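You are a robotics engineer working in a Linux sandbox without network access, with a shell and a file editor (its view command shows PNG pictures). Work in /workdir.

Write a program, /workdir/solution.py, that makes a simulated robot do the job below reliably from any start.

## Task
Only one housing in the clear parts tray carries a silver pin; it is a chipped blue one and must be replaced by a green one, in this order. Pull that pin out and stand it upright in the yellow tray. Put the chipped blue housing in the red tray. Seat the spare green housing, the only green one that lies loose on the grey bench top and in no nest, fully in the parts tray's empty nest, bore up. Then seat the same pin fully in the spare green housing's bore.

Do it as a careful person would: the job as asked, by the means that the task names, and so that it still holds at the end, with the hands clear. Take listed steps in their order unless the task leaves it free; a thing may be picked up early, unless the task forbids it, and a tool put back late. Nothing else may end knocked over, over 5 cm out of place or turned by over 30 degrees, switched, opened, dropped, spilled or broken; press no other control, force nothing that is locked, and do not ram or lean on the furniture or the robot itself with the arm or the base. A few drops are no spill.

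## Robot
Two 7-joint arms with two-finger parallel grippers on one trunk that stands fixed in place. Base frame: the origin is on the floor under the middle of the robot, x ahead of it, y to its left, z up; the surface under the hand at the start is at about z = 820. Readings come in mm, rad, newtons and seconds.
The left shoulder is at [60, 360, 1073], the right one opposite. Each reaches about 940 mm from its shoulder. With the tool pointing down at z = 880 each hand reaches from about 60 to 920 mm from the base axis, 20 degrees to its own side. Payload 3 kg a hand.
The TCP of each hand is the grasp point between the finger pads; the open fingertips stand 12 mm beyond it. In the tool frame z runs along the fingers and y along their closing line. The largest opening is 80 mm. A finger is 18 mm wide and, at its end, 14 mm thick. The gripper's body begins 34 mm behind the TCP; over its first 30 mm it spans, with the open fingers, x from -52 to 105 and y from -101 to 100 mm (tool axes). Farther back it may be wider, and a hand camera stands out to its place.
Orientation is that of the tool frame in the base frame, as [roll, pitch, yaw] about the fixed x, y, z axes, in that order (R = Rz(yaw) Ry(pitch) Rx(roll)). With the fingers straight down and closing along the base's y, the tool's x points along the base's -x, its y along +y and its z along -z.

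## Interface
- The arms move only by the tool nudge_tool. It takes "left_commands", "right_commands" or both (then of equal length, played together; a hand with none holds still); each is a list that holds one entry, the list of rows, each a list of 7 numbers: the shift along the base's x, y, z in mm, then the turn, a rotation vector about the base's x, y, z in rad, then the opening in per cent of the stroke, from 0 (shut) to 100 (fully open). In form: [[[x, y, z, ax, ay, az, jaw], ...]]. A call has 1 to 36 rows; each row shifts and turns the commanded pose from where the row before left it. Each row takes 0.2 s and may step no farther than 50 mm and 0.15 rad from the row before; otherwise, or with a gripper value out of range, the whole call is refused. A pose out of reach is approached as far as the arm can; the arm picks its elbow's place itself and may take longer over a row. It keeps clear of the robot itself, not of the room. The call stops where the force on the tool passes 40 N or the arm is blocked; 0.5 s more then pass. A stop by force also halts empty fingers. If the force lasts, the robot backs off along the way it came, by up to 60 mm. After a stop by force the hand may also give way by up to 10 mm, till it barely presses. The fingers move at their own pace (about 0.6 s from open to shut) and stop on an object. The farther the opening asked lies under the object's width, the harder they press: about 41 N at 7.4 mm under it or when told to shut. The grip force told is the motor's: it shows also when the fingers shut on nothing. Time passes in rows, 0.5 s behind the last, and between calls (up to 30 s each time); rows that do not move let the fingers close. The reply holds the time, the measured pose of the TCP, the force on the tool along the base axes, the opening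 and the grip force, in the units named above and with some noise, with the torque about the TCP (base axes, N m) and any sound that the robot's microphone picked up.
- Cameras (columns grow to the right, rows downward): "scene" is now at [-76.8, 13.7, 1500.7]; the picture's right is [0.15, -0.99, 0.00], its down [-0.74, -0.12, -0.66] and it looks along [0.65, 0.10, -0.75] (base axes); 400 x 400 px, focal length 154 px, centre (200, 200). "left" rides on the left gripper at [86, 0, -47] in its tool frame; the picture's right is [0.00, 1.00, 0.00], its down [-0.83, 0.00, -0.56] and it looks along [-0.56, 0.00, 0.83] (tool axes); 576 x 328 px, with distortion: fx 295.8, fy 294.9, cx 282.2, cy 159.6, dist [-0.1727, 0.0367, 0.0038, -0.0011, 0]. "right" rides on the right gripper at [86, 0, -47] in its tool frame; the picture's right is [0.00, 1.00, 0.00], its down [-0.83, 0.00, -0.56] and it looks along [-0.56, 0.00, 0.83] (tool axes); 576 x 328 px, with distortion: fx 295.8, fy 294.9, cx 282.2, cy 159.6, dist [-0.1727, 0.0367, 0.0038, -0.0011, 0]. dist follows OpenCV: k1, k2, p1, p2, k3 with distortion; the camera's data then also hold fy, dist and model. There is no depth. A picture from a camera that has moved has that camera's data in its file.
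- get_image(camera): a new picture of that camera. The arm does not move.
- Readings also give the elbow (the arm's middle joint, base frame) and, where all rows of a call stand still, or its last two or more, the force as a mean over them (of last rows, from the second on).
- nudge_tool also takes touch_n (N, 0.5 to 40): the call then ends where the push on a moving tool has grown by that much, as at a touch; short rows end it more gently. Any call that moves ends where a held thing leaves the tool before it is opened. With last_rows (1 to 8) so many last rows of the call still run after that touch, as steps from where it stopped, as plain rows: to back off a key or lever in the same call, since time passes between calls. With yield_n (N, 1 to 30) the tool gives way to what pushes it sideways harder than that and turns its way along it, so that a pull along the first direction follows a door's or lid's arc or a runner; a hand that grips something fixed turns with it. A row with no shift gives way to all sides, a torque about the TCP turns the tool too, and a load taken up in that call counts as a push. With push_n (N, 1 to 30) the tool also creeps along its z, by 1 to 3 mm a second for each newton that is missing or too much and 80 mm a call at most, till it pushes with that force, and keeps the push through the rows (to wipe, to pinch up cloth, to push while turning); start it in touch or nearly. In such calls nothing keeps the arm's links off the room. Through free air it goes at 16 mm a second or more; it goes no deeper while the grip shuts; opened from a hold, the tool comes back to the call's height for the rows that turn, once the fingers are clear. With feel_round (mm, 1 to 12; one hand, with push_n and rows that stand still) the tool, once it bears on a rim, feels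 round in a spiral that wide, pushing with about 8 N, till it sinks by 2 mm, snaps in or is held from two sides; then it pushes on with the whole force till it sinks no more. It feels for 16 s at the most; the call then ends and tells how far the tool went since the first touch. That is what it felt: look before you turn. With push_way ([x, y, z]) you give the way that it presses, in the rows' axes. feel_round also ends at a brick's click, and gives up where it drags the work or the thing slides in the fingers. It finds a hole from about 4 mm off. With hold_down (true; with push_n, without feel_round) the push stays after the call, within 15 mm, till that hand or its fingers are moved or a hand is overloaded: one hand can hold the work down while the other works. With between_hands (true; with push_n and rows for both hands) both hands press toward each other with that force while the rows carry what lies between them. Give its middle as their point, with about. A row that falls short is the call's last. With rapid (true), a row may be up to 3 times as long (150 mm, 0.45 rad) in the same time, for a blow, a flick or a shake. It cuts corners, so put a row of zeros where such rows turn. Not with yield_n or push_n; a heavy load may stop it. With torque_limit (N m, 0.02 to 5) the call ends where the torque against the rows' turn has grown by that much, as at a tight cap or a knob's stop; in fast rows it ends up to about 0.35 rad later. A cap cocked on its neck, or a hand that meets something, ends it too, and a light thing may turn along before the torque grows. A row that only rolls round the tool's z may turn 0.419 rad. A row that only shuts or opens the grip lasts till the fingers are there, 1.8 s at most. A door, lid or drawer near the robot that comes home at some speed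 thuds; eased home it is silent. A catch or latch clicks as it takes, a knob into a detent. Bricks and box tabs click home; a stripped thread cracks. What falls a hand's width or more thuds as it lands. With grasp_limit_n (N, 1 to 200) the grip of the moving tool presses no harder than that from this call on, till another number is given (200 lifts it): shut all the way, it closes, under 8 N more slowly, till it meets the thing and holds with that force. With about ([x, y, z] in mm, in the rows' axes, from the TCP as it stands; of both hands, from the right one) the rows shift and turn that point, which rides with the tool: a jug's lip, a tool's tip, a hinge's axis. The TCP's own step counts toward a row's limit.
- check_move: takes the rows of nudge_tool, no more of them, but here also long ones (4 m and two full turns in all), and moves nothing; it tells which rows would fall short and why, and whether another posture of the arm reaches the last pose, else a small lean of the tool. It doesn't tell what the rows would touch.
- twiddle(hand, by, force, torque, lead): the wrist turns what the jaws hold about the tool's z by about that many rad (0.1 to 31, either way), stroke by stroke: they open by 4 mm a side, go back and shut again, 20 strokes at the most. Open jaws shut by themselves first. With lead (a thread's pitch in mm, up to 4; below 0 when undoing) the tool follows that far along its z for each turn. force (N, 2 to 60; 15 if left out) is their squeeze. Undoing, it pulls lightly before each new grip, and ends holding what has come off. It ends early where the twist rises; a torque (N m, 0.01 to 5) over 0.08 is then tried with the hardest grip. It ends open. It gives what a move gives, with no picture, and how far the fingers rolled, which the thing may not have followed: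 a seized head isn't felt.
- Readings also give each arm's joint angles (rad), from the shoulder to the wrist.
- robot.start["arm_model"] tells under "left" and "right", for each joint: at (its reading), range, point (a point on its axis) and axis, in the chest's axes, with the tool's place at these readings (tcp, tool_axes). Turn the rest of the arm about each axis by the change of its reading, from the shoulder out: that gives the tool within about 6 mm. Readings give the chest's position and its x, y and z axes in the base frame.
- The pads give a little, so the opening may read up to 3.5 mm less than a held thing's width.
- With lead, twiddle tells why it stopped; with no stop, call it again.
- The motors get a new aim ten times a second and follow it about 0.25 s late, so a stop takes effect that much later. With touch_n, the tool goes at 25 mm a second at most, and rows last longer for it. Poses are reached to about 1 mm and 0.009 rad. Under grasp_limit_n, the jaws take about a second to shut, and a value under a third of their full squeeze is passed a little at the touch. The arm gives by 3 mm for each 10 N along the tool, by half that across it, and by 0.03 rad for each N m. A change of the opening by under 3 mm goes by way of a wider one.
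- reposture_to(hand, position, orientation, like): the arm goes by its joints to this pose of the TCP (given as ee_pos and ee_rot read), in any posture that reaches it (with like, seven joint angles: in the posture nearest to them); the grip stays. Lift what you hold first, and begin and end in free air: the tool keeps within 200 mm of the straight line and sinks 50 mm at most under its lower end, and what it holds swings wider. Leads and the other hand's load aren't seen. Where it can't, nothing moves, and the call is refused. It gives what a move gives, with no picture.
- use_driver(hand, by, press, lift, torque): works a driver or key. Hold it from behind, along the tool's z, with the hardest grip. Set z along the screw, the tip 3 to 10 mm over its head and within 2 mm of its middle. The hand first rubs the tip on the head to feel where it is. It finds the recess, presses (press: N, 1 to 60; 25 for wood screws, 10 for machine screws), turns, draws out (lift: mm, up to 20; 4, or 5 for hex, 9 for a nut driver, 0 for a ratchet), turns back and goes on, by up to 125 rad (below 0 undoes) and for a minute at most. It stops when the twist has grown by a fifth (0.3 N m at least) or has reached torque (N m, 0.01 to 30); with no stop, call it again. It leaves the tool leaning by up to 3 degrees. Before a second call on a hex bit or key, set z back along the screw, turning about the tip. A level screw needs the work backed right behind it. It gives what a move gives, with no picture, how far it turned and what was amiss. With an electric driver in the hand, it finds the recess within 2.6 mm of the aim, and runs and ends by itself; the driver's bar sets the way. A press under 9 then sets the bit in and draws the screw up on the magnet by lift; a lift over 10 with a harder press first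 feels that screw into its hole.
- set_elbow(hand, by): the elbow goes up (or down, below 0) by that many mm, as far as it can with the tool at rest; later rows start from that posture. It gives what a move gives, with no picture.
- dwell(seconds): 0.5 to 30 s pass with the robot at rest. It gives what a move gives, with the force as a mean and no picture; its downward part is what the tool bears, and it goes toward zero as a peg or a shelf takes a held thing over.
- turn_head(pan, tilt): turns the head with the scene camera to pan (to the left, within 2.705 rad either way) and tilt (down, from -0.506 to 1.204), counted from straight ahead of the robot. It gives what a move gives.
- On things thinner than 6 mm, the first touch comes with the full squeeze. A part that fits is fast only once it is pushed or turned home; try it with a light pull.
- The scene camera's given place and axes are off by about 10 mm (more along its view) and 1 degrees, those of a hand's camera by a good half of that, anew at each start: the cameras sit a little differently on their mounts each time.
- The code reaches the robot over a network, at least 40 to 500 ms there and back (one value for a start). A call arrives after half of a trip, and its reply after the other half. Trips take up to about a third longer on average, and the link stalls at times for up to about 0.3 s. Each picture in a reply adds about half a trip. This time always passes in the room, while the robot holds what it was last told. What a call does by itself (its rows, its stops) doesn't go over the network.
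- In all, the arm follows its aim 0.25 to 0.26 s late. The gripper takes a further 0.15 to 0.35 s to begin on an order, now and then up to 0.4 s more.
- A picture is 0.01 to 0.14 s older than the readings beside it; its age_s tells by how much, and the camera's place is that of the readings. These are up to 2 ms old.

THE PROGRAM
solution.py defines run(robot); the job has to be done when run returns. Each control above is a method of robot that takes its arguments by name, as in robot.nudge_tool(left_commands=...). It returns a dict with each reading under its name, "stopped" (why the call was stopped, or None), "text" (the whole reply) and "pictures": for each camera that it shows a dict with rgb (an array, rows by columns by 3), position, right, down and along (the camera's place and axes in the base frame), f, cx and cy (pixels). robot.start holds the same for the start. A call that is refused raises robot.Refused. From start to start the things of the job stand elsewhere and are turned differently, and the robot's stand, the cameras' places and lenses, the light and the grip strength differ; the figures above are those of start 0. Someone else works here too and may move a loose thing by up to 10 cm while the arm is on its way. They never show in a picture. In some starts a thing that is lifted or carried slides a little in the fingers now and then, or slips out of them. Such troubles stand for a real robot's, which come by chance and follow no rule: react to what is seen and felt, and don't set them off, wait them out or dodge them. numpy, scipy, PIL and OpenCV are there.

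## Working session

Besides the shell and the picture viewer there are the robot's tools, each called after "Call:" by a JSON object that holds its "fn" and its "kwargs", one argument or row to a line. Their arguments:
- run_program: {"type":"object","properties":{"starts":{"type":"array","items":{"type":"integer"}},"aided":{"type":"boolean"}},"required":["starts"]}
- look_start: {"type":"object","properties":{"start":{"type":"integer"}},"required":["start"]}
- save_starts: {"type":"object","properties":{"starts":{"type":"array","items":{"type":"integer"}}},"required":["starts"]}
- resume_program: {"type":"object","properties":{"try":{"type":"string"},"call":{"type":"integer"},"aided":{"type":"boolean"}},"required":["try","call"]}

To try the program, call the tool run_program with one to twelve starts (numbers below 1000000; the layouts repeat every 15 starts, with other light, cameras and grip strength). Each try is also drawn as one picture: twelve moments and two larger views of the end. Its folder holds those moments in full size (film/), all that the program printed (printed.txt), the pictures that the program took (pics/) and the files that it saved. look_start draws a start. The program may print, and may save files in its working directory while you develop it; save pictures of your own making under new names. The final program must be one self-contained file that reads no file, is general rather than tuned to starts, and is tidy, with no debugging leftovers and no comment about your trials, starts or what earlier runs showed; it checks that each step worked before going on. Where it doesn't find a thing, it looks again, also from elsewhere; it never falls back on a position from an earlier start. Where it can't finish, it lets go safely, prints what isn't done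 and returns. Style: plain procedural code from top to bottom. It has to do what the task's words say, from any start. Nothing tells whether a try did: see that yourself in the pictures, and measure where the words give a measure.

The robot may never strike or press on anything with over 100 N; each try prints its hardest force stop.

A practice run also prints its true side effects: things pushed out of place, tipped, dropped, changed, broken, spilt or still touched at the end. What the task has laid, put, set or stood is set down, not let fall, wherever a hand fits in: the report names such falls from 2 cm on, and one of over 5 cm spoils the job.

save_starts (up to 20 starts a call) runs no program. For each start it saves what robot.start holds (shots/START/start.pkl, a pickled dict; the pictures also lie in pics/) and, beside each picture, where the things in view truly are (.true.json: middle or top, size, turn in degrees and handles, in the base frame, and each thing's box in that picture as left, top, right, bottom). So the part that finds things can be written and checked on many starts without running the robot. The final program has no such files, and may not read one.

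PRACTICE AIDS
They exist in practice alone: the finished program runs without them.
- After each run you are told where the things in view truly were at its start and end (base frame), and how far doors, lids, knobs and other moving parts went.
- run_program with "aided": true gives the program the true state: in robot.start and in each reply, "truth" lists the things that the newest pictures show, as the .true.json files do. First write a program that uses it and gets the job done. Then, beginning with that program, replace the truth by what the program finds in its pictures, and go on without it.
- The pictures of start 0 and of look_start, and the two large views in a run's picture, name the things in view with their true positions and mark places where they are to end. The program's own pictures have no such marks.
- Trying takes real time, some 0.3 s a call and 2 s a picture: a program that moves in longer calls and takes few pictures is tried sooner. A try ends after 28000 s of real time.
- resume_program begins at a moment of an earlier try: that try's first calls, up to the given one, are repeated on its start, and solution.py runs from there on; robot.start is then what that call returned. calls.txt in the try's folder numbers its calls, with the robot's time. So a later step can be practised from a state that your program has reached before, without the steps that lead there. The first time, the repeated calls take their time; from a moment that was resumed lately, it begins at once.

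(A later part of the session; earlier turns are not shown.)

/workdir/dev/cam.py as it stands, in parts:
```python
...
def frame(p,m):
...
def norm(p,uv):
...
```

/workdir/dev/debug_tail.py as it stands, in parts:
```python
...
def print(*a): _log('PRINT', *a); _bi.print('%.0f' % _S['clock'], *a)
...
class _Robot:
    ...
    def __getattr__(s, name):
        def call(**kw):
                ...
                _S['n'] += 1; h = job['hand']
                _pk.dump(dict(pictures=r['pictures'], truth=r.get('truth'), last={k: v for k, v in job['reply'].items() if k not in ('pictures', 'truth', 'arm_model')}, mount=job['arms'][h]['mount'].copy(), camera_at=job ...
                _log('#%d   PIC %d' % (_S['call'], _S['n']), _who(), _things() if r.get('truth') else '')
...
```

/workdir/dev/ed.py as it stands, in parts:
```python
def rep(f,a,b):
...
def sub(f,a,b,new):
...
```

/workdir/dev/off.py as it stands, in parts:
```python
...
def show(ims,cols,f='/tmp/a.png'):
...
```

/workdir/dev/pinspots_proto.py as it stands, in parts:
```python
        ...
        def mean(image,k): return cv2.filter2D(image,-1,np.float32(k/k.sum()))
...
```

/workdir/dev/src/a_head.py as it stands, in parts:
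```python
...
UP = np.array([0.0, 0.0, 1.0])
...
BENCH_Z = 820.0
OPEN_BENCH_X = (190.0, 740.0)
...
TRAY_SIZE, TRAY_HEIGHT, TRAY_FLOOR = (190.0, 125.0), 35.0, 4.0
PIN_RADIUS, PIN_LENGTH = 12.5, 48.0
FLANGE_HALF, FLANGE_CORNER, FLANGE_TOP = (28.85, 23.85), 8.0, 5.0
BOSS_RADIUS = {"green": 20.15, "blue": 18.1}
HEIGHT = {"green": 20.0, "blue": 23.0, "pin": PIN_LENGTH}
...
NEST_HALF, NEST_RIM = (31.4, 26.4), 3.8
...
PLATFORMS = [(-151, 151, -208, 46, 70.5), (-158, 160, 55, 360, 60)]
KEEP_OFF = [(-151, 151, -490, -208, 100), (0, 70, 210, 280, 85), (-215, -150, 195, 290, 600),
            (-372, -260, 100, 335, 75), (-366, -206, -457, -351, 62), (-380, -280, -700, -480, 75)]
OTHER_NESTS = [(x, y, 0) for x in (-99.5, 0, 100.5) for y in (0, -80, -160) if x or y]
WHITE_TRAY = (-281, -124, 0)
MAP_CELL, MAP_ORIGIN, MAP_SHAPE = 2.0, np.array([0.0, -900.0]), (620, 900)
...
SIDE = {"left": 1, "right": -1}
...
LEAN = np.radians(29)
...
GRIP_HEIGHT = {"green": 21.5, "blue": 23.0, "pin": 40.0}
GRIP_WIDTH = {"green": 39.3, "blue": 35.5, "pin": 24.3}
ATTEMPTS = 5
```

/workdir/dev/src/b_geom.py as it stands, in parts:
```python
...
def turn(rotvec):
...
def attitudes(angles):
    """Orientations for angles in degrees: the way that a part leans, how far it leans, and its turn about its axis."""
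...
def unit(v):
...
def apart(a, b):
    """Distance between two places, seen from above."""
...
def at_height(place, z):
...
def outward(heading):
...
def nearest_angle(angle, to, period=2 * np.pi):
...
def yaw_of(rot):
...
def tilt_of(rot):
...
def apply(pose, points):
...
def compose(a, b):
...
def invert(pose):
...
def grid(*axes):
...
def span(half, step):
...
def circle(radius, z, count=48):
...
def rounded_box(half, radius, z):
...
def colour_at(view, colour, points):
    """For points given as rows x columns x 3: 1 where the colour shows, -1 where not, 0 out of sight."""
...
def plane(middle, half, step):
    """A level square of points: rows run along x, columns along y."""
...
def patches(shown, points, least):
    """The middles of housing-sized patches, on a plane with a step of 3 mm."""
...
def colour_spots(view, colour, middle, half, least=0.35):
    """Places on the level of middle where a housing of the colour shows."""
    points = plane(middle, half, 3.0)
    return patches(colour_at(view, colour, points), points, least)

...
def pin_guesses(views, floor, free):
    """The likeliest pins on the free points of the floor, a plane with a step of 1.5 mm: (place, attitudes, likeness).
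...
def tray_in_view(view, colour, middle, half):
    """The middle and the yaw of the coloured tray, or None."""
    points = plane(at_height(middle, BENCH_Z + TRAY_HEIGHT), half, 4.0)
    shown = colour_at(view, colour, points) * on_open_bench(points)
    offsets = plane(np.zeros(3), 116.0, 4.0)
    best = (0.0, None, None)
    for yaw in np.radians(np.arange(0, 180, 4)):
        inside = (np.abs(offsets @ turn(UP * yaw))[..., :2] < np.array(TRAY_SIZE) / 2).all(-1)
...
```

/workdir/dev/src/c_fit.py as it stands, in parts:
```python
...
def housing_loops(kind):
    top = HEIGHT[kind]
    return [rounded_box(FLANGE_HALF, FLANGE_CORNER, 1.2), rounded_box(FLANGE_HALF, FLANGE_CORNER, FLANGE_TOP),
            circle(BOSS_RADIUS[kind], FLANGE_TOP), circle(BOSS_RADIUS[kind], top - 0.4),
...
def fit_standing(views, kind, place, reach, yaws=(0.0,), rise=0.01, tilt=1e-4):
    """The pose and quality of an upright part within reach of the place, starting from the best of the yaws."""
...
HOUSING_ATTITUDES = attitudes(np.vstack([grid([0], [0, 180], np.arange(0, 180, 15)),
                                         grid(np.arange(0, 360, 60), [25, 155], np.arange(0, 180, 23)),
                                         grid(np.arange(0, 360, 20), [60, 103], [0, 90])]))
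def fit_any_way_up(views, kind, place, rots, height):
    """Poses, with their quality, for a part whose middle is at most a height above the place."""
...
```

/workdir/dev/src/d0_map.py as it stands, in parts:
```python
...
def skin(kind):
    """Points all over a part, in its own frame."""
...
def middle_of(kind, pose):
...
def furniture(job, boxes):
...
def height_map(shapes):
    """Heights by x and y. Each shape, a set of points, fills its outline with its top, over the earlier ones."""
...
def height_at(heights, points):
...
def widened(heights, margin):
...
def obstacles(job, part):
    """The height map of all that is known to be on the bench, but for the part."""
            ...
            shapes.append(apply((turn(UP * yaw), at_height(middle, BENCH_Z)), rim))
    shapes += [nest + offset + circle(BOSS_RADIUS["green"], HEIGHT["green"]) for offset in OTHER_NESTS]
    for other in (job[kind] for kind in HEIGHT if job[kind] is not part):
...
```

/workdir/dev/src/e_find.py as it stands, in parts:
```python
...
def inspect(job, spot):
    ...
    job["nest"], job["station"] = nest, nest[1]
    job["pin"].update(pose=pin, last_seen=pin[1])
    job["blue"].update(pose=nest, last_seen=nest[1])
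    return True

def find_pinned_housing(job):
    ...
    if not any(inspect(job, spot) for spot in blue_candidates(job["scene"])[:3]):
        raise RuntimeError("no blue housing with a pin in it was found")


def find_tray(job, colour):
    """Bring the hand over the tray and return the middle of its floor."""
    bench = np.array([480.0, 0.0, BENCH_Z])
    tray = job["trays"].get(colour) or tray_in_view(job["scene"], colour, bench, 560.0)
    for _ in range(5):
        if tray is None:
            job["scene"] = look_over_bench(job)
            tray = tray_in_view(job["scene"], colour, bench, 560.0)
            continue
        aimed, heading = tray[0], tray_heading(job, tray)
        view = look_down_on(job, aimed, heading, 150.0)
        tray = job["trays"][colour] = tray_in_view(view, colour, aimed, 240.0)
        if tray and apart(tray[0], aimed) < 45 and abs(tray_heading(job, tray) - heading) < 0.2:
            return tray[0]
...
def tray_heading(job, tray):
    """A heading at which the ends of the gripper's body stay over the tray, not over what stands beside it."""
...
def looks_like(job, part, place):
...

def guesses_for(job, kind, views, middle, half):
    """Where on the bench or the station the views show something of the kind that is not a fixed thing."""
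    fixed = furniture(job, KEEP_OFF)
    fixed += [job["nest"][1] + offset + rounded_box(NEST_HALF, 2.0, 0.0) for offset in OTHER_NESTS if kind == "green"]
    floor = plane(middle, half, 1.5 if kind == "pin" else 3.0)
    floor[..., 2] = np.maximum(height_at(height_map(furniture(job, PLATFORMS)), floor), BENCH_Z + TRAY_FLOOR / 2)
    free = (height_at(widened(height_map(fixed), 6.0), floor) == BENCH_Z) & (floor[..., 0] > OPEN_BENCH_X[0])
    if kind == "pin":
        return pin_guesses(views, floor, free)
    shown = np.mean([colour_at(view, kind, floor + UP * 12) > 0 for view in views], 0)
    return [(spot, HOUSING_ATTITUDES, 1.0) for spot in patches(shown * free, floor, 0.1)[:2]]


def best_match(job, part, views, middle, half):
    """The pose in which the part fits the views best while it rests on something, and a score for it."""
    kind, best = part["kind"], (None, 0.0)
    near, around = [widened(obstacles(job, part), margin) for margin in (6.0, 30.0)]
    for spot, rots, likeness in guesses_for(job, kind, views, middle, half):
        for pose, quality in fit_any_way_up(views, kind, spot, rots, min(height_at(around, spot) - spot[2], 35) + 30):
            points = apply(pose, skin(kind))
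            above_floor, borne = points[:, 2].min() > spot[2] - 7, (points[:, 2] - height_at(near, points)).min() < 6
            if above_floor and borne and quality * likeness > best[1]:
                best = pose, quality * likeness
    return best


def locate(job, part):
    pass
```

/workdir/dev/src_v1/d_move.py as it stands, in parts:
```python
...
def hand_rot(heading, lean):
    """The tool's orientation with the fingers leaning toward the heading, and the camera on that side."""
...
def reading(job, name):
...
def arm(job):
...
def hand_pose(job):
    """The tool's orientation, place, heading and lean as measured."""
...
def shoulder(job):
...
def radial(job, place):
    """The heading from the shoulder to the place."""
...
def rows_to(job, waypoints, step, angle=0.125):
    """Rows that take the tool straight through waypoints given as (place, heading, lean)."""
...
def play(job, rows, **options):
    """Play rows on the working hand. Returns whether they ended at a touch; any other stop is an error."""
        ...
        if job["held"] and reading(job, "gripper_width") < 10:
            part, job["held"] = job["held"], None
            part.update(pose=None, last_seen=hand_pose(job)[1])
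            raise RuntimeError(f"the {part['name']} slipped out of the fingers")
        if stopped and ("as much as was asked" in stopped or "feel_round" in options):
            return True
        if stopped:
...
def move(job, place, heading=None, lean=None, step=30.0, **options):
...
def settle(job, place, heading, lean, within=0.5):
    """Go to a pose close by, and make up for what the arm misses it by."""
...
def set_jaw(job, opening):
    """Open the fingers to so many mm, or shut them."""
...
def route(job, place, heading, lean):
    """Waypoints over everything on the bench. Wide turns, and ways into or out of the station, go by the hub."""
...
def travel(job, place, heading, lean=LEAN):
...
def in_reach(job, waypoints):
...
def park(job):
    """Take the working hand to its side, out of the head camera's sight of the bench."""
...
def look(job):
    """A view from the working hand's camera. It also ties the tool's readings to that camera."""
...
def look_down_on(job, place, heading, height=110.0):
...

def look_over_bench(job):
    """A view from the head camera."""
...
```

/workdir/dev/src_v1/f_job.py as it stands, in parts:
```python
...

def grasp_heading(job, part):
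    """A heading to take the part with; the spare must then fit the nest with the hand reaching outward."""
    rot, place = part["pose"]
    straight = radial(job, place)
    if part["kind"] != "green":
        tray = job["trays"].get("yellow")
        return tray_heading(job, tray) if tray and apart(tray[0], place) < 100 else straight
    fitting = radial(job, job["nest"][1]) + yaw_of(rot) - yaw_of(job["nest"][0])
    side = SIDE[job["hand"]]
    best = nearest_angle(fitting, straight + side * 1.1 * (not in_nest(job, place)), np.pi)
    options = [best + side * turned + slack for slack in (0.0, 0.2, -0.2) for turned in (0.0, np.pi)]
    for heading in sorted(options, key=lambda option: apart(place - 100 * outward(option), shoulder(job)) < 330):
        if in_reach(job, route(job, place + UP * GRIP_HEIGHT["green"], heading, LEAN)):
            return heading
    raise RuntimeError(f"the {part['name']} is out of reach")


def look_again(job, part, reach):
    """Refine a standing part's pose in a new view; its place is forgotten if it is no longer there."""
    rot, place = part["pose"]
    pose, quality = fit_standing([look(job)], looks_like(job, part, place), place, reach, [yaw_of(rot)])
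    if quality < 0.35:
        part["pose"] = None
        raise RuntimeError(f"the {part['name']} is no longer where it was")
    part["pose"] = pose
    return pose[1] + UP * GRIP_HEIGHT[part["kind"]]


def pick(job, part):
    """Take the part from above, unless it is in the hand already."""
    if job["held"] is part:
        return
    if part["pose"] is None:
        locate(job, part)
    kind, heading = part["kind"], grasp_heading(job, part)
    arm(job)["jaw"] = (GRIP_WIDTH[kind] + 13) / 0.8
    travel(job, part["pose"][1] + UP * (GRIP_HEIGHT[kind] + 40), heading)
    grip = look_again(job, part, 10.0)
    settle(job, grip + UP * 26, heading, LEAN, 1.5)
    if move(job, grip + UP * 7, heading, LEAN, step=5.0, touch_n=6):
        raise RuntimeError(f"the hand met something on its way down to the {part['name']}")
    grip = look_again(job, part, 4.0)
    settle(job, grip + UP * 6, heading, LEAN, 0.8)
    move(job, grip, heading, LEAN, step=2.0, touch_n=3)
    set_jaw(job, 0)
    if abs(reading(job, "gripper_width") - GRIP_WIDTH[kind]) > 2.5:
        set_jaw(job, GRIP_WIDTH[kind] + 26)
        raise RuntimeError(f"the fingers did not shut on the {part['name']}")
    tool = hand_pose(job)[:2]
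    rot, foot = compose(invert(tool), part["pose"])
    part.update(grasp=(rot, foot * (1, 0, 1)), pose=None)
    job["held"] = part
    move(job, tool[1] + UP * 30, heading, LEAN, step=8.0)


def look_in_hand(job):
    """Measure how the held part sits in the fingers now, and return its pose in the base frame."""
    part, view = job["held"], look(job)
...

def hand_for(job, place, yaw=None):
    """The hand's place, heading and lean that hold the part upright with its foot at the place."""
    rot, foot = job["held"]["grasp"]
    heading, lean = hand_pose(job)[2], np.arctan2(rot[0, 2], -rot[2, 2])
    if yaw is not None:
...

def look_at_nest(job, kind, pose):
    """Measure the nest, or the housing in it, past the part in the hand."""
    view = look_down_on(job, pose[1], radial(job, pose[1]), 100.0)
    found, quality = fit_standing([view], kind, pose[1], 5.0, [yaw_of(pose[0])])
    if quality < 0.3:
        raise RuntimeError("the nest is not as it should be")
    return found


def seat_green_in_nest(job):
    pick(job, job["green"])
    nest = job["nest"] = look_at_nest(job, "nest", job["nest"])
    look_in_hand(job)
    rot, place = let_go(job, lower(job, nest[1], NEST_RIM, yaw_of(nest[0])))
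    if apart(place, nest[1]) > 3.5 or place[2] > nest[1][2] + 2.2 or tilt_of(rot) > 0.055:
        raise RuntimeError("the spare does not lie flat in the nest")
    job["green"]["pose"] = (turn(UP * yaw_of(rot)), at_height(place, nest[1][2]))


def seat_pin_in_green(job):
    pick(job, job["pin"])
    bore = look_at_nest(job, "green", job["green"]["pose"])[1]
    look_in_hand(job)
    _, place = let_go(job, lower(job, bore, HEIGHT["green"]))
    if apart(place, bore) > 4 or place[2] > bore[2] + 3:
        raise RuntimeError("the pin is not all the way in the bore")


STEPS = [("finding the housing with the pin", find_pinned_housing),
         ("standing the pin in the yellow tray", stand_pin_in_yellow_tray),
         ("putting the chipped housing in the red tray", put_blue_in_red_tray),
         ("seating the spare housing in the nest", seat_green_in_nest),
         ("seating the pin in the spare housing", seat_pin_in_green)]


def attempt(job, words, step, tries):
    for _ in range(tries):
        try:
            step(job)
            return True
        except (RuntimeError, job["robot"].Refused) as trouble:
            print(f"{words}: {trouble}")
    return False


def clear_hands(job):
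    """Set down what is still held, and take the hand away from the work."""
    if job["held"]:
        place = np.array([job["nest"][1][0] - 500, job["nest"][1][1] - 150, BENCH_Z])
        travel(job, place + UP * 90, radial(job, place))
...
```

```bash
cd /workdir/dev; cat > /tmp/e.py <<'E'
from ed import *
import os
rep('a_head.py','''KEEP_OFF = [(-151, 151, -490, -208, 100), (0, 70, 210, 280, 85), (-215, -150, 195, 290, 600),
            (-372, -260, 100, 335, 75), (-366, -206, -457, -351, 62), (-380, -280, -700, -480, 75)]
''','''KEEP_OFF = [(-151, 151, -490, -208, 100), (0, 70, 210, 280, 85),  # the blue housings
            (-372, -260, 98, 335, 54), (-340, -292, 114, 320, 76),  # the control box and its controls
            (-366, -206, -457, -351, 62), (-380, -280, -700, -480, 75),  # the pin block and the plugs
            (-220, -145, 190, 295, 600)]  # the post
''')
rep('a_head.py','ATTEMPTS = 5','''TOPPLES_AT = {"green": 0.7, "blue": 0.7, "pin": 0.2}
ON_ITS_SIDE = {"green": 1.8, "blue": 1.8, "pin": np.pi / 2}
MOST_TROUBLES = 24''')
rep('b_geom.py','half, 4.0)\n    shown','half, 3.0)\n    shown')
rep('b_geom.py','116.0, 4.0)','117.0, 3.0)')
rep('b_geom.py','np.arange(0, 180, 4)','np.arange(0, 180, 3)')

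# ---- moving
rep('d_move.py','''            part, job["held"] = job["held"], None
            part.update(pose=None, last_seen=hand_pose(job)[1])
''','''            part, job["held"] = job["held"], None
            part["last_seen"] = hand_pose(job)[1]
            arm(job)["jaw"] = 100.0
            job["reply"] = job["robot"].nudge_tool(**{job["hand"] + "_commands": [[[0, 0, 3, 0, 0, 0, 100]] * 2]})
''')
rep('d_move.py','def look_over_bench','''def look_from_two_sides(job, place, height):
    """Two views of a place, taken side by side from within reach and well away from the post."""
    nest, aside = job["nest"][1], 25 + 0.17 * height
    if place[0] > nest[0] - 420:
        place = np.array([place[0], min(place[1], nest[1] + 50 - aside), place[2]])
    heading = radial(job, place)
    place = place - max(apart(place, shoulder(job)) - 870, 0) * outward(heading)
    arm(job)["jaw"] = 100.0 * (job["held"] is None)
    return [look_from_above(job, place + way * aside * outward(heading + np.pi / 2), height) for way in (1, -1)]


def look_over_bench''')

# ---- map
open('/workdir/dev/src/d0_map.py','a').write('''

def floor_at(job, points):
    """The points, moved onto the bench or the station's platforms."""
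    heights = height_at(height_map(furniture(job, PLATFORMS)), points)
    return np.concatenate([points[..., :2], np.maximum(heights, BENCH_Z + TRAY_FLOOR / 2)[..., None]], -1)


BODY = np.vstack([grid(span(31, 8), span(101, 8), [-34]), grid(np.arange(41, 106, 8), span(32, 8), [-34]),
                  grid([-52], span(32, 8), [-46]), circle(55, -110, 24), circle(60, -170, 24)])
FINGER = np.vstack([grid(span(9, 4.5), np.linspace(0, thickness, 5), [z])
                    for thickness, z in ((14, 12), (17, 0), (21, -17))])


def gripper(opening):
    """Points on the underside of the hand, in the tool's frame."""
    finger = FINGER + (0, opening / 2, 0)
    return np.vstack([BODY, finger, finger * (1, -1, 1)])


def clearance(heights, points):
    return (points[..., 2] - height_at(heights, points)).min(-1)
''')
rep('d0_map.py','''    shapes += [nest + offset + circle''','''    shapes.append(apply(job["nest"], rounded_box(NEST_HALF, 2.0, 0.0)))
    shapes += [nest + offset + circle''')

# ---- finding
rep('e_find.py','''    job["pin"].update(pose=pin, last_seen=pin[1])
    job["blue"].update(pose=nest, last_seen=nest[1])
''','''    job["pin"]["pose"], job["blue"]["pose"] = pin, nest
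''')
rep('e_find.py','''        raise RuntimeError("no blue housing with a pin in it was found")
''','''        raise RuntimeError("no blue housing with a pin in it was found")
    job["trays"] = {colour: tray_in_scene(job, colour) for colour in ("yellow", "red")}
    job["green"]["last_seen"] = next(iter(loose_in_scene(job, "green")), None)


def tray_in_scene(job, colour):
    return tray_in_view(job["scene"], colour, np.array([480.0, 0.0, BENCH_Z]), 561.0)


def loose_in_scene(job, kind):
    """Where the head camera shows a housing's colour on the open bench."""
    nest = job["nest"][1]
    spots = colour_spots(job["scene"], kind, np.array([nest[0] - 500, 0.0, BENCH_Z + 10]), 420.0, 0.06)
    return [spot for spot in spots if OPEN_BENCH_X[0] < spot[0] < nest[0] - 170 and spot[1] < nest[1] + 380]
''')
sub('e_find.py','    bench = np.array([480.0, 0.0, BENCH_Z])\n    tray','    for _ in range(5)','    tray = job["trays"][colour]\n')
rep('e_find.py','tray = tray_in_view(job["scene"], colour, bench, 560.0)\n            continue','tray = tray_in_scene(job, colour)\n            continue')
sub('e_find.py','def guesses_for',None,'''def guesses_for(job, kind, views, middle, half):
    """Where on the bench or the station the views show something of the kind that is not a fixed thing."""
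    fixed = furniture(job, KEEP_OFF)
    radius = {"green": NEST_HALF, "blue": None, "pin": (12.0, 12.0)}[kind]
    fixed += [job["nest"][1] + offset + rounded_box(radius, 2.0, 0.0) for offset in OTHER_NESTS if radius]
    floor = floor_at(job, plane(middle, half, 1.5 if kind == "pin" else 3.0))
    free = (height_at(widened(height_map(fixed), 6.0), floor) == BENCH_Z) & (floor[..., 0] > OPEN_BENCH_X[0])
    if kind == "pin":
        return pin_guesses(views, floor, free)
    shown = np.mean([colour_at(view, kind, floor + UP * 12) > 0 for view in views], 0)
    return [(spot, HOUSING_ATTITUDES, 0.7) for spot in patches(shown * free, floor, 0.12)[:2]]


def matches(job, part, views, middle, half):
    """Poses in which the part fits the views while it rests on something, with their scores, best first."""
    kind, found = part["kind"], []
    near, around = [widened(obstacles(job, part), margin) for margin in (6.0, 30.0)]
    for spot, rots, likeness in guesses_for(job, kind, views, middle, half):
        doubt = 0.9 ** sum(apart(spot, place) < 30 for place, _ in part["tried"])
        fits = fit_any_way_up(views, kind, spot, rots, min(height_at(around, spot) - spot[2], 35) + 30)
        for pose, quality in sorted(fits, key=lambda each: -each[1]):
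            points = apply(pose, skin(kind))
            if points[:, 2].min() > spot[2] - 7 and clearance(near, points) < 6:
                found.append((quality * likeness * doubt, pose))
                break
    return sorted(found, key=lambda each: -each[0])


def look_closely(job, part, place):
    """The score and pose of the part if it lies at about this place, else a score of 0."""
    views = look_from_two_sides(job, floor_at(job, place), 125.0)
    for colour, tray in job["trays"].items():
        view = min(views, key=lambda each: apart(each["position"], tray[0]) if tray else 0)
        if tray and apart(place, tray[0]) < 150:
            job["trays"][colour] = tray_in_view(view, colour, tray[0], 180.0) or tray
    return next(iter(matches(job, part, views, place, 60.0)), (0.0, None))


def places_to_search(job, part):
    """First where the part was last, then where the head camera shows its colour, then all over the bench."""
    last = job["nest"][1] if part["last_seen"] is None else part["last_seen"]
    yield last
    if part["kind"] != "pin":
        job["scene"] = look_over_bench(job)
        yield from loose_in_scene(job, part["kind"])[:2]
    sweep = [(-70, -60), (-280, -20), (-280, -240), (-500, -20), (-500, 220), (-500, -260)]
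    yield from sorted((job["nest"][1] + (x, y, 0) for x, y in sweep), key=lambda place: apart(place, last))


def locate(job, part):
    """Search for a part that may lie any way up. A doubtful match counts only if no better one turns up."""
    best = (0.3, None)
    for place in places_to_search(job, part):
        views = look_from_two_sides(job, floor_at(job, place), 200.0)
        for score, pose in matches(job, part, views, place, 240.0)[:2]:
            if score > 0.28 and best[0] < 0.45:
                best = max(best, look_closely(job, part, middle_of(part["kind"], pose)), key=lambda each: each[0])
        if best[0] >= 0.45:
            break
    if best[1] is None:
        raise RuntimeError(f"the {part['name']} was not found")
    note_pose(job, part, best[1])


def note_pose(job, part, pose):
    """Keep the pose of a part that was found lying about. One that is all but upright is taken to stand."""
    if pose is not None:
        part["last_seen"] = middle_of(part["kind"], pose)
        if part["kind"] == "pin" and pose[0][2, 2] < 0:
            pose = compose(pose, PIN_REVERSED)
        if tilt_of(pose[0]) < 0.09:
            foot, floor = pose[1], height_at(obstacles(job, part), pose[1])
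            pose = turn(UP * yaw_of(pose[0])), at_height(foot, floor if abs(foot[2] - floor) < 3 else foot[2])
    part.update(pose=pose, astray=True)
''')
rep('a_head.py','FLANGE_HALF,','PIN_REVERSED = (np.diag([1.0, -1.0, -1.0]), UP * PIN_LENGTH)\nFLANGE_HALF,')

open('/workdir/dev/src/e2_stray.py','w').write('''

# ---------------------------------------------------------------- parts that lie any way up

def holds(kind):
    """Where a part can be gripped: (height on its axis, width, the axis across two flat faces or None if round)."""
    if kind == "pin":
        return [(z, 2 * PIN_RADIUS, None) for z in (5, 14, 24, 34, 43)] + [(PIN_LENGTH / 2, PIN_LENGTH, 2)]
    return ([(HEIGHT[kind] - down, 2 * BOSS_RADIUS[kind], None) for down in (0, 4)]
            + [(FLANGE_TOP / 2, 2 * FLANGE_HALF[axis], axis) for axis in (0, 1)])


def headings_at(job, place, step):
    """Headings all the way round, within the range of the wrist."""
    return radial(job, place) + SIDE[job["hand"]] * np.radians(np.arange(-50, 300, step))


def within_arms_length(job, place, rot):
    return np.linalg.norm(place - 190 * rot[:, 2] - shoulder(job)) < 803


def short_of_upright(lean, height):
    """How far a lean lies beyond those at which the hand clears the bench, with the TCP at that height."""
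    return abs(lean - np.clip(lean, -0.3, 0.65 + height / 70))


def possible_grasps(job, part):
    """Ways to take the part as it lies, whatever stands round it. The cost favours those that can stand it up."""
    kind, pose, found = part["kind"], part["pose"], []
    points, axis = apply(pose, skin(kind)), pose[0][:, 2]
    for heading in headings_at(job, pose[1], 5):
        across = np.abs(outward(heading + np.pi / 2) @ pose[0]).clip(0, 1)
        tipped = np.arctan2(axis @ outward(heading), axis[2])
        for z, width, flats in holds(kind):
            skew = np.arcsin(across[2]) if flats is None else np.arccos(across[flats])
            for lean, lift in grid([-0.45, -0.35, -0.17, 0, 0.17, 0.35, LEAN, 0.7], [2, 5, 8]) if skew < 0.45 else ():
                rot, place = hand_rot(heading, lean), apply(pose, UP * z) + UP * lift
                local = (points - place) @ rot
                spread = 2 * np.abs(local[(np.abs(local[:, 0]) < 10.5) & (local[:, 2] < 13), 1]).max(initial=0)
                if not width - 3 < spread < (width + 22 * np.sin(skew)) / np.cos(skew) + 1.5 or local[:, 2].min() < -32:
                    continue
                short = short_of_upright(lean + tipped, z)
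                reverse = kind == "pin" and short_of_upright(nearest_angle(lean + tipped + np.pi, 0), 48 - z) < short
                if reverse:
                    short = short_of_upright(nearest_angle(lean + tipped + np.pi, 0), 48 - z)
                cost = 4 * skew + lift / 12 + 3 * (0.3 if flats == 2 else min(short, 0.3)) + 0.3 * short
                cost += 0.1 * abs(lean - 0.2) + 0.05 * abs(heading - radial(job, place)) + 0.005 * abs(z - HEIGHT[kind] / 2)
                cost += sum(apart(place, old) < 12 and abs(heading - turned) < 0.3 for old, turned in part["tried"])
                found.append({"cost": cost, "at": (place, heading, lean), "rot": rot, "width": width,
                              "opening": spread + 8, "reverse": reverse,
                              "points": apply((rot, place), gripper(spread + 8))})
    return found


def shut_on(job, part, pose, least, most):
    """Shut the fingers on the part, check the width between them, and lift it."""
    opening = arm(job)["jaw"] * 0.8
    set_jaw(job, 0)
    rot, place, heading, lean = hand_pose(job)
    part.update(pose=None, last_seen=middle_of(part["kind"], pose))
    if not least < reading(job, "gripper_width") < most:
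        set_jaw(job, opening)
        raise RuntimeError(f"the fingers did not shut on the {part['name']}")
    rot, foot = compose(invert((rot, place)), pose)
    part.update(grasp=(rot, foot - (0, middle_of(part["kind"], (rot, foot))[1], 0)), tried=[])
    job["held"] = part
    move(job, place + UP * 30, heading, lean, step=8.0)


def take_as_it_lies(job, part):
    """Take the part with the best grasp that there is room for. If there is none, draw it into the open."""
    heights, grasps = obstacles(job, part), possible_grasps(job, part)
    points = np.array([grasp["points"] for grasp in grasps]).reshape(len(grasps), len(gripper(0.0)), 3)
    fits, roomy = [clearance(widened(heights, margin), points) > 1.5 for margin in (2.0, 6.0)]
    costs = np.array([grasp["cost"] for grasp in grasps]) + 0.7 * ~roomy
    usable = [grasps[g] for g in np.argsort(costs)
              if fits[g] and costs[g] < 4.2 and within_arms_length(job, grasps[g]["at"][0], grasps[g]["rot"])]
    for grasp in usable[:60:2]:
        place, heading, lean = grasp["at"]
        above = place - 55 * grasp["rot"][:, 2]
        if in_reach(job, route(job, above, heading, lean) + [grasp["at"]]):
            break
    else:
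        return draw_into_the_open(job, part, heights, points)
    pose = compose(part["pose"], PIN_REVERSED) if grasp["reverse"] else part["pose"]
    part["tried"].append((place, heading))
    arm(job)["jaw"] = grasp["opening"] / 0.8
    travel(job, above, heading, lean)
    settle(job, place - 40 * grasp["rot"][:, 2], heading, lean, 1.0)
    part["pose"] = None
    if move(job, place, heading, lean, step=4.0, touch_n=4) and hand_pose(job)[1][2] > place[2] + 3:
        move(job, above, heading, lean)
        raise RuntimeError(f"the hand met something on its way down to the {part['name']}")
    shut_on(job, part, pose, grasp["width"] - 5, grasp["opening"])


def way_into_the_open(part, heights, grasp_points):
    """The easiest shift after which one of the grasps has room. A pin slides far along its axis but rolls little."""
    points, wide = apply(part["pose"], skin(part["kind"])), widened(heights, 4.0)
    axis = unit(part["pose"][0][:, 2] * (1, 1, 0))

    def rolling(shift):
        return (shift - axis * (shift @ axis)) * (part["kind"] == "pin")

    def buried(shift):
        return np.mean(points[:, 2] < height_at(heights, points + shift) - 3)

    shifts = [length * outward(way + np.arctan2(axis[1], axis[0]))
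              for length in (12, 24, 36, 55) for way in np.radians(np.arange(0, 360, 22.5))]
    for shift in sorted(shifts, key=lambda each: np.linalg.norm(each) + 2 * np.linalg.norm(rolling(each))):
        if max(buried(shift / 2), buried(shift)) < buried(0 * shift) + 0.02:
            if (clearance(wide, grasp_points + shift) > 1.5).any():
                roll = rolling(shift)
                return 1.2 * (shift - roll) + unit(roll) * min(2 * np.linalg.norm(roll), 18)
    raise RuntimeError(f"there is no room to take the {part['name']}")


def draw_into_the_open(job, part, heights, grasp_points):
    """Press lightly on the part with the shut fingers, and draw it away from what is in the way."""
    stroke, points = way_into_the_open(part, heights, grasp_points), apply(part["pose"], skin(part["kind"]))
    middle = middle_of(part["kind"], part["pose"])
    top = at_height(middle, points[np.linalg.norm((points - middle)[:, :2], axis=1) < 21, 2].max())
    wide, options = widened(heights, 2.0), []
    for heading, lean, ahead in grid(headings_at(job, top, 15), [0.0, 0.25, LEAN], [0, 3, 6, 9]):
        rot = hand_rot(heading, lean)
        place = top + ahead * unit(stroke) - rot @ (-9 * (lean > 0), 0, 12)
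        path = np.vstack([apply((rot, place + share * stroke), gripper(0.0)) for share in (0, 0.5, 1)])
        if clearance(wide, path) > 1.5 and within_arms_length(job, place, rot):
            options.append((ahead / 10 + lean + 0.1 * abs(heading - radial(job, top)), (place, heading, lean)))
    for _, (place, heading, lean) in sorted(options, key=lambda option: option[0])[:30]:
        if in_reach(job, route(job, place, heading, lean)):
            break
    else:
        raise RuntimeError(f"the {part['name']} is out of reach")
    arm(job)["jaw"] = 0.0
    travel(job, place + UP * 20, heading, lean)
    part["pose"] = None
    if move(job, place - UP * 8, heading, lean, step=3.0, touch_n=3):
        rows = rows_to(job, [(hand_pose(job)[1] + stroke, heading, lean)], 3.0)
        play(job, rows, push_n=4, push_way=[0, 0, -1])
    move(job, hand_pose(job)[1] + UP * 30, heading, lean, step=10.0)
    note_pose(job, part, look_closely(job, part, middle + stroke / 2)[1])


def free_spot(job, part):
    """A place on the front of the bench with room for the part and for the hand beside it."""
    room = MAP_CELL * cv2.distanceTransform(np.uint8(obstacles(job, part) == BENCH_Z), cv2.DIST_L2, 5)
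    nest, side = job["nest"][1], SIDE[job["hand"]]
    spots = grid(nest[0] + np.array([-560, -535, -510]), side * np.arange(-260, 161, 20), [BENCH_Z])

    def worth(spot):
        behind = spot - 110 * outward(radial(job, spot) + side * 1.4)
        return min(height_at(room, spot), height_at(room, behind), 140) - 0.1 * abs(apart(spot, shoulder(job)) - 540)

    return max(spots[spots[:, 1] < nest[1] + 200], key=worth)


def resting_pose(job, spot):
    """The hand's place, heading and lean that stand the held part on the spot, or else lay it on its side."""
    kind, grasp = job["held"]["kind"], job["held"]["grasp"]
    points, hand, options = apply(grasp, skin(kind)), gripper(reading(job, "gripper_width")), []
    for lean in np.arange(-0.45, 1.33, 0.02):
        rot = hand_rot(0.0, lean)
        tilt, lowest = tilt_of(rot @ grasp[0]), (points @ rot[2]).min()
        cost = tilt - 1 if tilt < TOPPLES_AT[kind] else abs(tilt - ON_ITS_SIDE[kind])
        cost += 0.05 * abs(lean) + max(0.0, lowest + 3 - (hand @ rot[2]).min()) / 4
        options.append((cost, lean, tilt, lowest))
    _, lean, tilt, lowest = min(options)
    side, axis = SIDE[job["hand"]], hand_rot(0.0, lean) @ grasp[0][:, 2]
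    heading = radial(job, spot) + side * 1.4 - (np.arctan2(axis[1], axis[0]) if tilt > TOPPLES_AT[kind] else 0.0)
    return spot - UP * lowest, nearest_angle(heading, radial(job, spot) + side * 2.35), lean


def set_on_bench(job):
    """Set the held part down on a free spot, upright if the grasp allows, else so that the next grasp does."""
    part, spare = job["held"], job["green"]
    spot = free_spot(job, part)
    if part is not spare and spare["pose"] is None:
        seen = colour_spots(look_from_above(job, spot, 200.0), "green", spot + UP * 10, 180.0)
        spare["last_seen"] = seen[0] if seen else spare["last_seen"]
        spot = free_spot(job, part)
    travel(job, spot + UP * 110, resting_pose(job, spot)[1], 0.0)
    for above in (70, 14):
        look_in_hand(job)
        place, heading, lean = resting_pose(job, spot)
        move(job, place + UP * above, heading, lean, step=20.0)
    if not move(job, place - UP * 12, heading, lean, step=2.5, touch_n=3):
        raise RuntimeError(f"the {part['name']} did not touch the bench")
    job["held"], part["last_seen"] = None, spot
    set_jaw(job, reading(job, "gripper_width") + 22)
    move(job, hand_pose(job)[1] + UP * 70, heading, lean, step=12.0)
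    note_pose(job, part, look_closely(job, part, spot)[1])
''')

# ---- job
s=open('/workdir/dev/src/f_job.py').read()
i,j=s.index('def look_in_hand'),s.index('def hand_for')
open('/workdir/dev/src/e_find.py','a').write('\n\n'+s[i:j].rstrip()+'\n')
open('/workdir/dev/src/f_job.py','w').write(s[:i]+s[j:])
sub('f_job.py','def grasp_heading','def look_again','''def grasp_heading(job, part):
    """A heading to take a standing part with, or None. The spare must then fit the nest with the hand reaching out."""
    (rot, place), kind, side = part["pose"], part["kind"], SIDE[job["hand"]]
    straight, tray = radial(job, place), job["trays"]["yellow"]
    if kind == "green":
        fitting = radial(job, job["nest"][1]) + yaw_of(rot) - yaw_of(job["nest"][0])
        best = nearest_angle(fitting, straight + side * 1.1 * (place[0] < OPEN_BENCH_X[1]), np.pi)
        options = [best + side * turned + slack for slack in (0.0, 0.2, -0.2) for turned in (0.0, np.pi)]
    else:
        best = tray_heading(job, tray) if tray and apart(tray[0], place) < 100 else straight
        if not part["astray"]:
            return best
        options = [best] + list(headings_at(job, place, 25)[1:])
    heights, grip = widened(obstacles(job, part), 3.0), place + UP * GRIP_HEIGHT[kind]
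    for heading in sorted(options, key=lambda option: apart(place - 100 * outward(option), shoulder(job)) < 330):
        hand = apply((hand_rot(heading, LEAN), grip), gripper(GRIP_WIDTH[kind] + 13))
        if clearance(heights, hand) > 1 and in_reach(job, route(job, grip, heading, LEAN)):
            return heading
    return None


''')
sub('f_job.py','def look_again','def hand_for','''def look_again(job, part, reach):
    """Refine a standing part's pose in a new view; the pose is forgotten if the part is no longer there."""
    rot, place = part["pose"]
    pose, quality = fit_standing([look(job)], looks_like(job, part, place), place, reach, [yaw_of(rot)])
    part.update(pose=pose if quality > 0.35 else None, last_seen=place)
    if part["pose"] is None:
        raise RuntimeError(f"the {part['name']} is no longer where it was")
    return pose[1] + UP * GRIP_HEIGHT[part["kind"]]


def take_standing(job, part, heading):
    """Take a standing part by its top, with the lean that the nest calls for."""
    kind = part["kind"]
    arm(job)["jaw"] = (GRIP_WIDTH[kind] + 13) / 0.8
    travel(job, part["pose"][1] + UP * (GRIP_HEIGHT[kind] + 40), heading)
    grip = look_again(job, part, 10.0)
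    settle(job, grip + UP * 26, heading, LEAN, 1.5)
    if move(job, grip + UP * 7, heading, LEAN, step=5.0, touch_n=6):
        part["pose"] = None
        part["tried"].append((grip, heading))
        raise RuntimeError(f"the hand met something on its way down to the {part['name']}")
    grip = look_again(job, part, 4.0)
    settle(job, grip + UP * 6, heading, LEAN, 0.8)
    move(job, grip, heading, LEAN, step=2.0, touch_n=3)
    shut_on(job, part, part["pose"], GRIP_WIDTH[kind] - 2.5, GRIP_WIDTH[kind] + 2.5)
    part["astray"] = False


def upright_lean(part):
    """The lean at which the held part is upright."""
    return np.arctan2(part["grasp"][0][0, 2], -part["grasp"][0][2, 2])


def pick(job, part):
    """Get the part into the hand by its top, whatever it takes: a search, or a change of grasp on the bench."""
    for _ in range(12):
        if job["held"] is part and not part["astray"] and abs(upright_lean(part) - LEAN) < 0.17:
            return
        if job["held"]:
            set_on_bench(job)
        elif part["pose"] is None:
            locate(job, part)
        else:
            standing = tilt_of(part["pose"][0]) < 0.09 and len(part["tried"]) % 3 < 2
            heading = grasp_heading(job, part) if standing else None
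            if heading is None:
                take_as_it_lies(job, part)
            else:
                take_standing(job, part, heading)
    raise RuntimeError(f"the {part['name']} could not be taken by its top")


''')
rep('f_job.py','hand_pose(job)[2], np.arctan2(rot[0, 2], -rot[2, 2])','hand_pose(job)[2], upright_lean(job["held"])')
rep('e2_stray.py','''    part["tried"].append((place, heading))
''','''    part["tried"].append((place, heading))
    part["astray"] = True
''')
sub('f_job.py','def look_at_nest','def seat_green','''def look_at_nest(job, kind, pose):
    """Measure the nest, or the housing in it, past the part in the hand. None if it does not show."""
    view = look_down_on(job, pose[1], radial(job, pose[1]), 100.0)
    found, quality = fit_standing([view], kind, pose[1], 5.0, [yaw_of(pose[0])])
    return found if quality > 0.3 else None


''')
sub('f_job.py','def seat_green',None,'''def seat_green_in_nest(job):
    pick(job, job["green"])
    nest = look_at_nest(job, "nest", job["nest"])
    if nest is None:
        raise RuntimeError("the nest does not show empty")
    job["nest"] = nest
    look_in_hand(job)
    rot, place = let_go(job, lower(job, nest[1], NEST_RIM, yaw_of(nest[0])))
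    if apart(place, nest[1]) > 3.5 or place[2] > nest[1][2] + 2.2 or tilt_of(rot) > 0.055:
        raise RuntimeError("the spare does not lie flat in the nest")
    job["green"]["pose"] = (turn(UP * yaw_of(rot)), at_height(place, nest[1][2]))


def seat_pin_in_green(job):
    pick(job, job["pin"])
    green = job["green"]["pose"] = look_at_nest(job, "green", job["green"]["pose"])
    if green is None or apart(green[1], job["nest"][1]) > 3.5:
        job["todo"].insert(0, STEPS[-2])
        raise RuntimeError("the spare is no longer seated in the nest")
    look_in_hand(job)
    _, place = let_go(job, lower(job, green[1], HEIGHT["green"]))
    if apart(place, green[1]) > 4 or place[2] > green[1][2] + 3:
        raise RuntimeError("the pin is not all the way in the bore")


STEPS = [("finding the housing with the pin", find_pinned_housing),
         ("standing the pin in the yellow tray", stand_pin_in_yellow_tray),
         ("putting the chipped housing in the red tray", put_blue_in_red_tray),
         ("seating the spare housing in the nest", seat_green_in_nest),
         ("seating the pin in the spare housing", seat_pin_in_green)]


def clear_hands(job):
    if job["held"]:
        set_on_bench(job)
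    park(job)


def attempt(job, words, step):
    try:
        step(job)
        return True
    except (RuntimeError, job["robot"].Refused) as trouble:
        print(f"{words}: {trouble}")
        return False


def new_arm(start, hand):
    rot = Rotation.from_euler("xyz", start[hand + "_ee_rot"]).as_matrix()
    camera_at = (np.array(start["pictures"][hand]["position"]) - start[hand + "_ee_pos"]) @ rot
    return {"camera_at": camera_at, "mount": np.zeros(6), "offset": np.zeros(3),
            "heading": SIDE[hand] * np.pi, "jaw": 100.0}


def run(robot):
    job = {"robot": robot, "reply": robot.start, "arms": {hand: new_arm(robot.start, hand) for hand in SIDE},
           "hand": "right", "held": None, "nest": None, "station": None, "pan": 0.0, "todo": list(STEPS)}
    for kind, name in (("pin", "pin"), ("blue", "chipped housing"), ("green", "spare housing")):
        job[kind] = {"kind": kind, "name": name, "pose": None, "last_seen": None, "astray": False, "tried": []}
    todo, troubles = job["todo"], 0
    while todo and troubles < MOST_TROUBLES:
        if attempt(job, *todo[0]):
            todo.pop(0)
        else:
            troubles += 1
    for _ in range(3):
        if attempt(job, "clearing the hands", clear_hands):
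            break
    print("Not done: " + "; ".join(words for words, _ in todo) if todo else "The job is done.")
''')
os.system('cd /workdir/dev/src; mv d0_map.py c2_map.py; mv c_fit.py c1_fit.py; mv e_find.py e1_find.py')
E
PYTHONPATH=. python3 /tmp/e.py; ls src; sed -i "s/trays=dict(job\['trays'\])/trays=dict(job.get('trays', {}))/" debug_tail.py; ./build.sh
```

```text
a_head.py
b_geom.py
c1_fit.py
c2_map.py
d_move.py
e1_find.py
e2_stray.py
f_job.py
1425 /workdir/solution.py
```

```bash
cd /workdir/dev; cat > t_plan.py <<'E'
exec(open('t_drop.py').read().split("if __name__")[0])
def plan(job,part,label):
    t0=time.time();heights, grasps = obstacles(job, part), possible_grasps(job, part)
    points = np.array([g["points"] for g in grasps])
    fits, roomy = [clearance(widened(heights, m), points) > 1.5 for m in (2.0, 6.0)]
    costs = np.array([g["cost"] for g in grasps]) + 0.7 * ~roomy
    us=[g for g in np.argsort(costs) if fits[g] and costs[g]<4.2 and within_arms_length(job, grasps[g]["at"][0], grasps[g]["rot"])]
    o='%s n%d fit%d use%d'%(label,len(grasps),fits.sum(),len(us))
    if us:
        g=grasps[us[0]];pl,h,l=g['at'];pose=compose(part["pose"], PIN_REVERSED) if g["reverse"] else part["pose"]
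        part['grasp']=compose(invert((g['rot'],pl)),pose);job['held']=part;job['reply']={job['hand']+'_gripper_width':g['width']}
        spot=free_spot(job,part);p2,h2,l2=resting_pose(job,spot)
        o+=' c%.1f h%.0f l%.0f w%.0f/%.0f at%s -> %s h%.0f l%.0f tilt%.0f'%(costs[us[0]],np.degrees(h-radial(job,pl)),np.degrees(l),g['width'],g['opening'],apply(invert(pose),pl).round(),p2.round(),np.degrees(h2-radial(job,spot)),np.degrees(l2),np.degrees(tilt_of(hand_rot(h2,l2)@part['grasp'][0])))
    else:
        try:o+=' drag %s'%way_into_the_open(part,heights,points)
        except RuntimeError as e:o+=' '+str(e)
    print(o,'%.1fs'%(time.time()-t0))
def J(Ny):
    N=np.array([871.,Ny,887]);job={'nest':(turn(-UP*np.pi/2),N),'hand':'left' if Ny>-20 else 'right','trays':{'yellow':(N+(-281,16,-63),0.),'red':(N+(-281,-264,-63),0.)}}
    for k in HEIGHT: job[k]={'kind':k,'pose':None,'last_seen':None,'name':k,'tried':[]}
    return job,N
for Ny,kind,off,ang in [(79,'pin',(-500,-100,832.5),(30,90,0)),(79,'pin',(-281,16,836.5),(30,90,0)),(79,'pin',(-281,16-46,836.5),(0,90,0)),(79,'pin',(-281+67,16-46,836.5),(0,90,0)),(79,'pin',(-281-79,16+35,836.5),(90,90,0)),(79,'pin',(-281-79,16,836.5),(90,90,0)),
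  (79,'pin',(-55,-52,903),(-65,90,0)),(29,'pin',(-55,-52,903),(-65,90,0)),(79,'pin',(-55,-52,903),(45,90,0)),(-71,'pin',(-50,-40,903),(90,90,0)),(79,'pin',(-68,-42,904),(-15,88,0)),(79,'pin',(-59,70,893),(20,90,0)),(79,'pin',(-170,0,832.5),(90,90,0)),
  (79,'green',(-500,-100,842),(30,103,0)),(79,'green',(-500,-100,842),(-30,103,90)),(-71,'green',(-500,-100,830),(30,180,0)),(79,'green',(-281+62,16+35,834),(0,0,0)),(79,'blue',(-60,-25,910),(100,23,0)),(79,'blue',(-54,-64,903),(0,0,90)),(79,'blue',(-197,-82,866),(0,0,0))]:
    job,N=J(Ny);rot=attitudes([ang])[0];c=N*(1,1,0)+off;part=job[kind];part['pose']=(rot,c-rot@UP*HEIGHT[kind]/2)
    plan(job,part,'%d %s %s %s'%(Ny,kind,off,ang[:2]))
E
python3 t_plan.py | tr -s ' '
```

```text
79 pin (-500, -100, 832.5) (30, 90) n2788 fit1936 use1936 c0.7 h81 l-26 w25/33 at[-5. 0. 34.] -> [ 311. -120. 854.] h80 l64 tilt2 0.8s
79 pin (-281, 16, 836.5) (30, 90) n2762 fit268 use264 c1.3 h240 l-10 w25/33 at[-5. 0. 43.] -> [ 311. -120. 864.] h80 l75 tilt5 0.7s
79 pin (-281, -30, 836.5) (0, 90) n2738 fit12 use12 c2.2 h119 l0 w48/56 at[-2. 0. 24.] -> [ 311. -120. 835.] h169 l1 tilt90 0.8s
79 pin (-214, -30, 836.5) (0, 90) n2738 fit0 use0 drag [-66. 0. 0.] 2.5s
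79 pin (-360, 51, 836.5) (90, 90) n2830 fit8 use2 c3.9 h276 l-10 w25/40 at[-5. 0. 5.] -> [ 311. -120. 838.] h61 l-10 tilt90 1.1s
79 pin (-360, 16, 836.5) (90, 90) n2564 fit0 use0 drag [ 16.97 -10.18 0. ] 1.7s
79 pin (-55, -52, 903) (-65, 90) n2573 fit454 use165 c1.6 h140 l-20 w25/34 at[-5. 0. 43.] -> [ 311. -120. 864.] h80 l69 tilt2 1.0s
29 pin (-55, -52, 903) (-65, 90) n2567 fit437 use104 c1.4 h140 l-20 w25/33 at[-5. 0. 43.] -> [ 311. -120. 863.] h80 l69 tilt1 1.0s
79 pin (-55, -52, 903) (45, 90) n3070 fit1220 use236 c1.5 h239 l-26 w25/38 at[-5. -0. 34.] -> [ 311. -120. 856.] h80 l64 tilt10 1.1s
-71 pin (-50, -40, 903) (90, 90) n2558 fit926 use428 c1.4 h-17 l0 w48/56 at[-2. 0. 24.] -> [311. 120. 835.] h-169 l1 tilt90 0.9s
79 pin (-68, -42, 904) (-15, 88) n2765 fit697 use304 c1.4 h10 l10 w25/33 at[-2. 0. 43.] -> [ 311. -120. 837.] h81 l11 tilt87 1.2s
79 pin (-59, 70, 893) (20, 90) n2744 fit142 use114 c1.9 h119 l10 w48/59 at[-2. 0. 24.] -> [ 311. -120. 835.] h164 l1 tilt91 1.2s
79 pin (-170, 0, 832.5) (90, 90) n2832 fit0 use0 there is no room to take the pin 2.5s
79 green (-500, -100, 842) (30, 103) n508 fit508 use508 c1.6 h78 l-10 w40/49 at[-2. 0. 20.] -> [ 311. -120. 852.] h80 l66 tilt27 0.3s
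79 green (-500, -100, 842) (-30, 103) n507 fit507 use507 c1.5 h19 l-10 w40/49 at[ 0. 2. 20.] -> [ 311. -120. 850.] h80 l64 tilt30 0.4s
-71 green (-500, -100, 830) (30, 180) n950 fit950 use923 c1.9 h0 l-26 w48/56 at[0. 0. 0.] -> [311. 120. 849.] h-80 l51 tilt103 1.0s
79 green (-219, 51, 834) (0, 0) n3633 fit0 use0 drag [-11.02 -26.61 0. ] 3.1s
79 blue (-60, -25, 910) (100, 23) n1680 fit1092 use426 c0.4 h119 l-10 w36/44 at[-1. 0. 25.] -> [ 311. -120. 845.] h80 l13 tilt1 1.2s
79 blue (-54, -64, 903) (0, 0) n4190 fit1631 use517 c0.2 h0 l10 w36/44 at[ 0. 0. 21.] -> [ 311. -120. 841.] h80 l10 tilt0 1.8s
79 blue (-197, -82, 866) (0, 0) n4212 fit1864 use1853 c0.2 h0 l10 w36/44 at[ 0. 0. 21.] -> [ 311. -120. 841.] h80 l10 tilt0 1.8s
```

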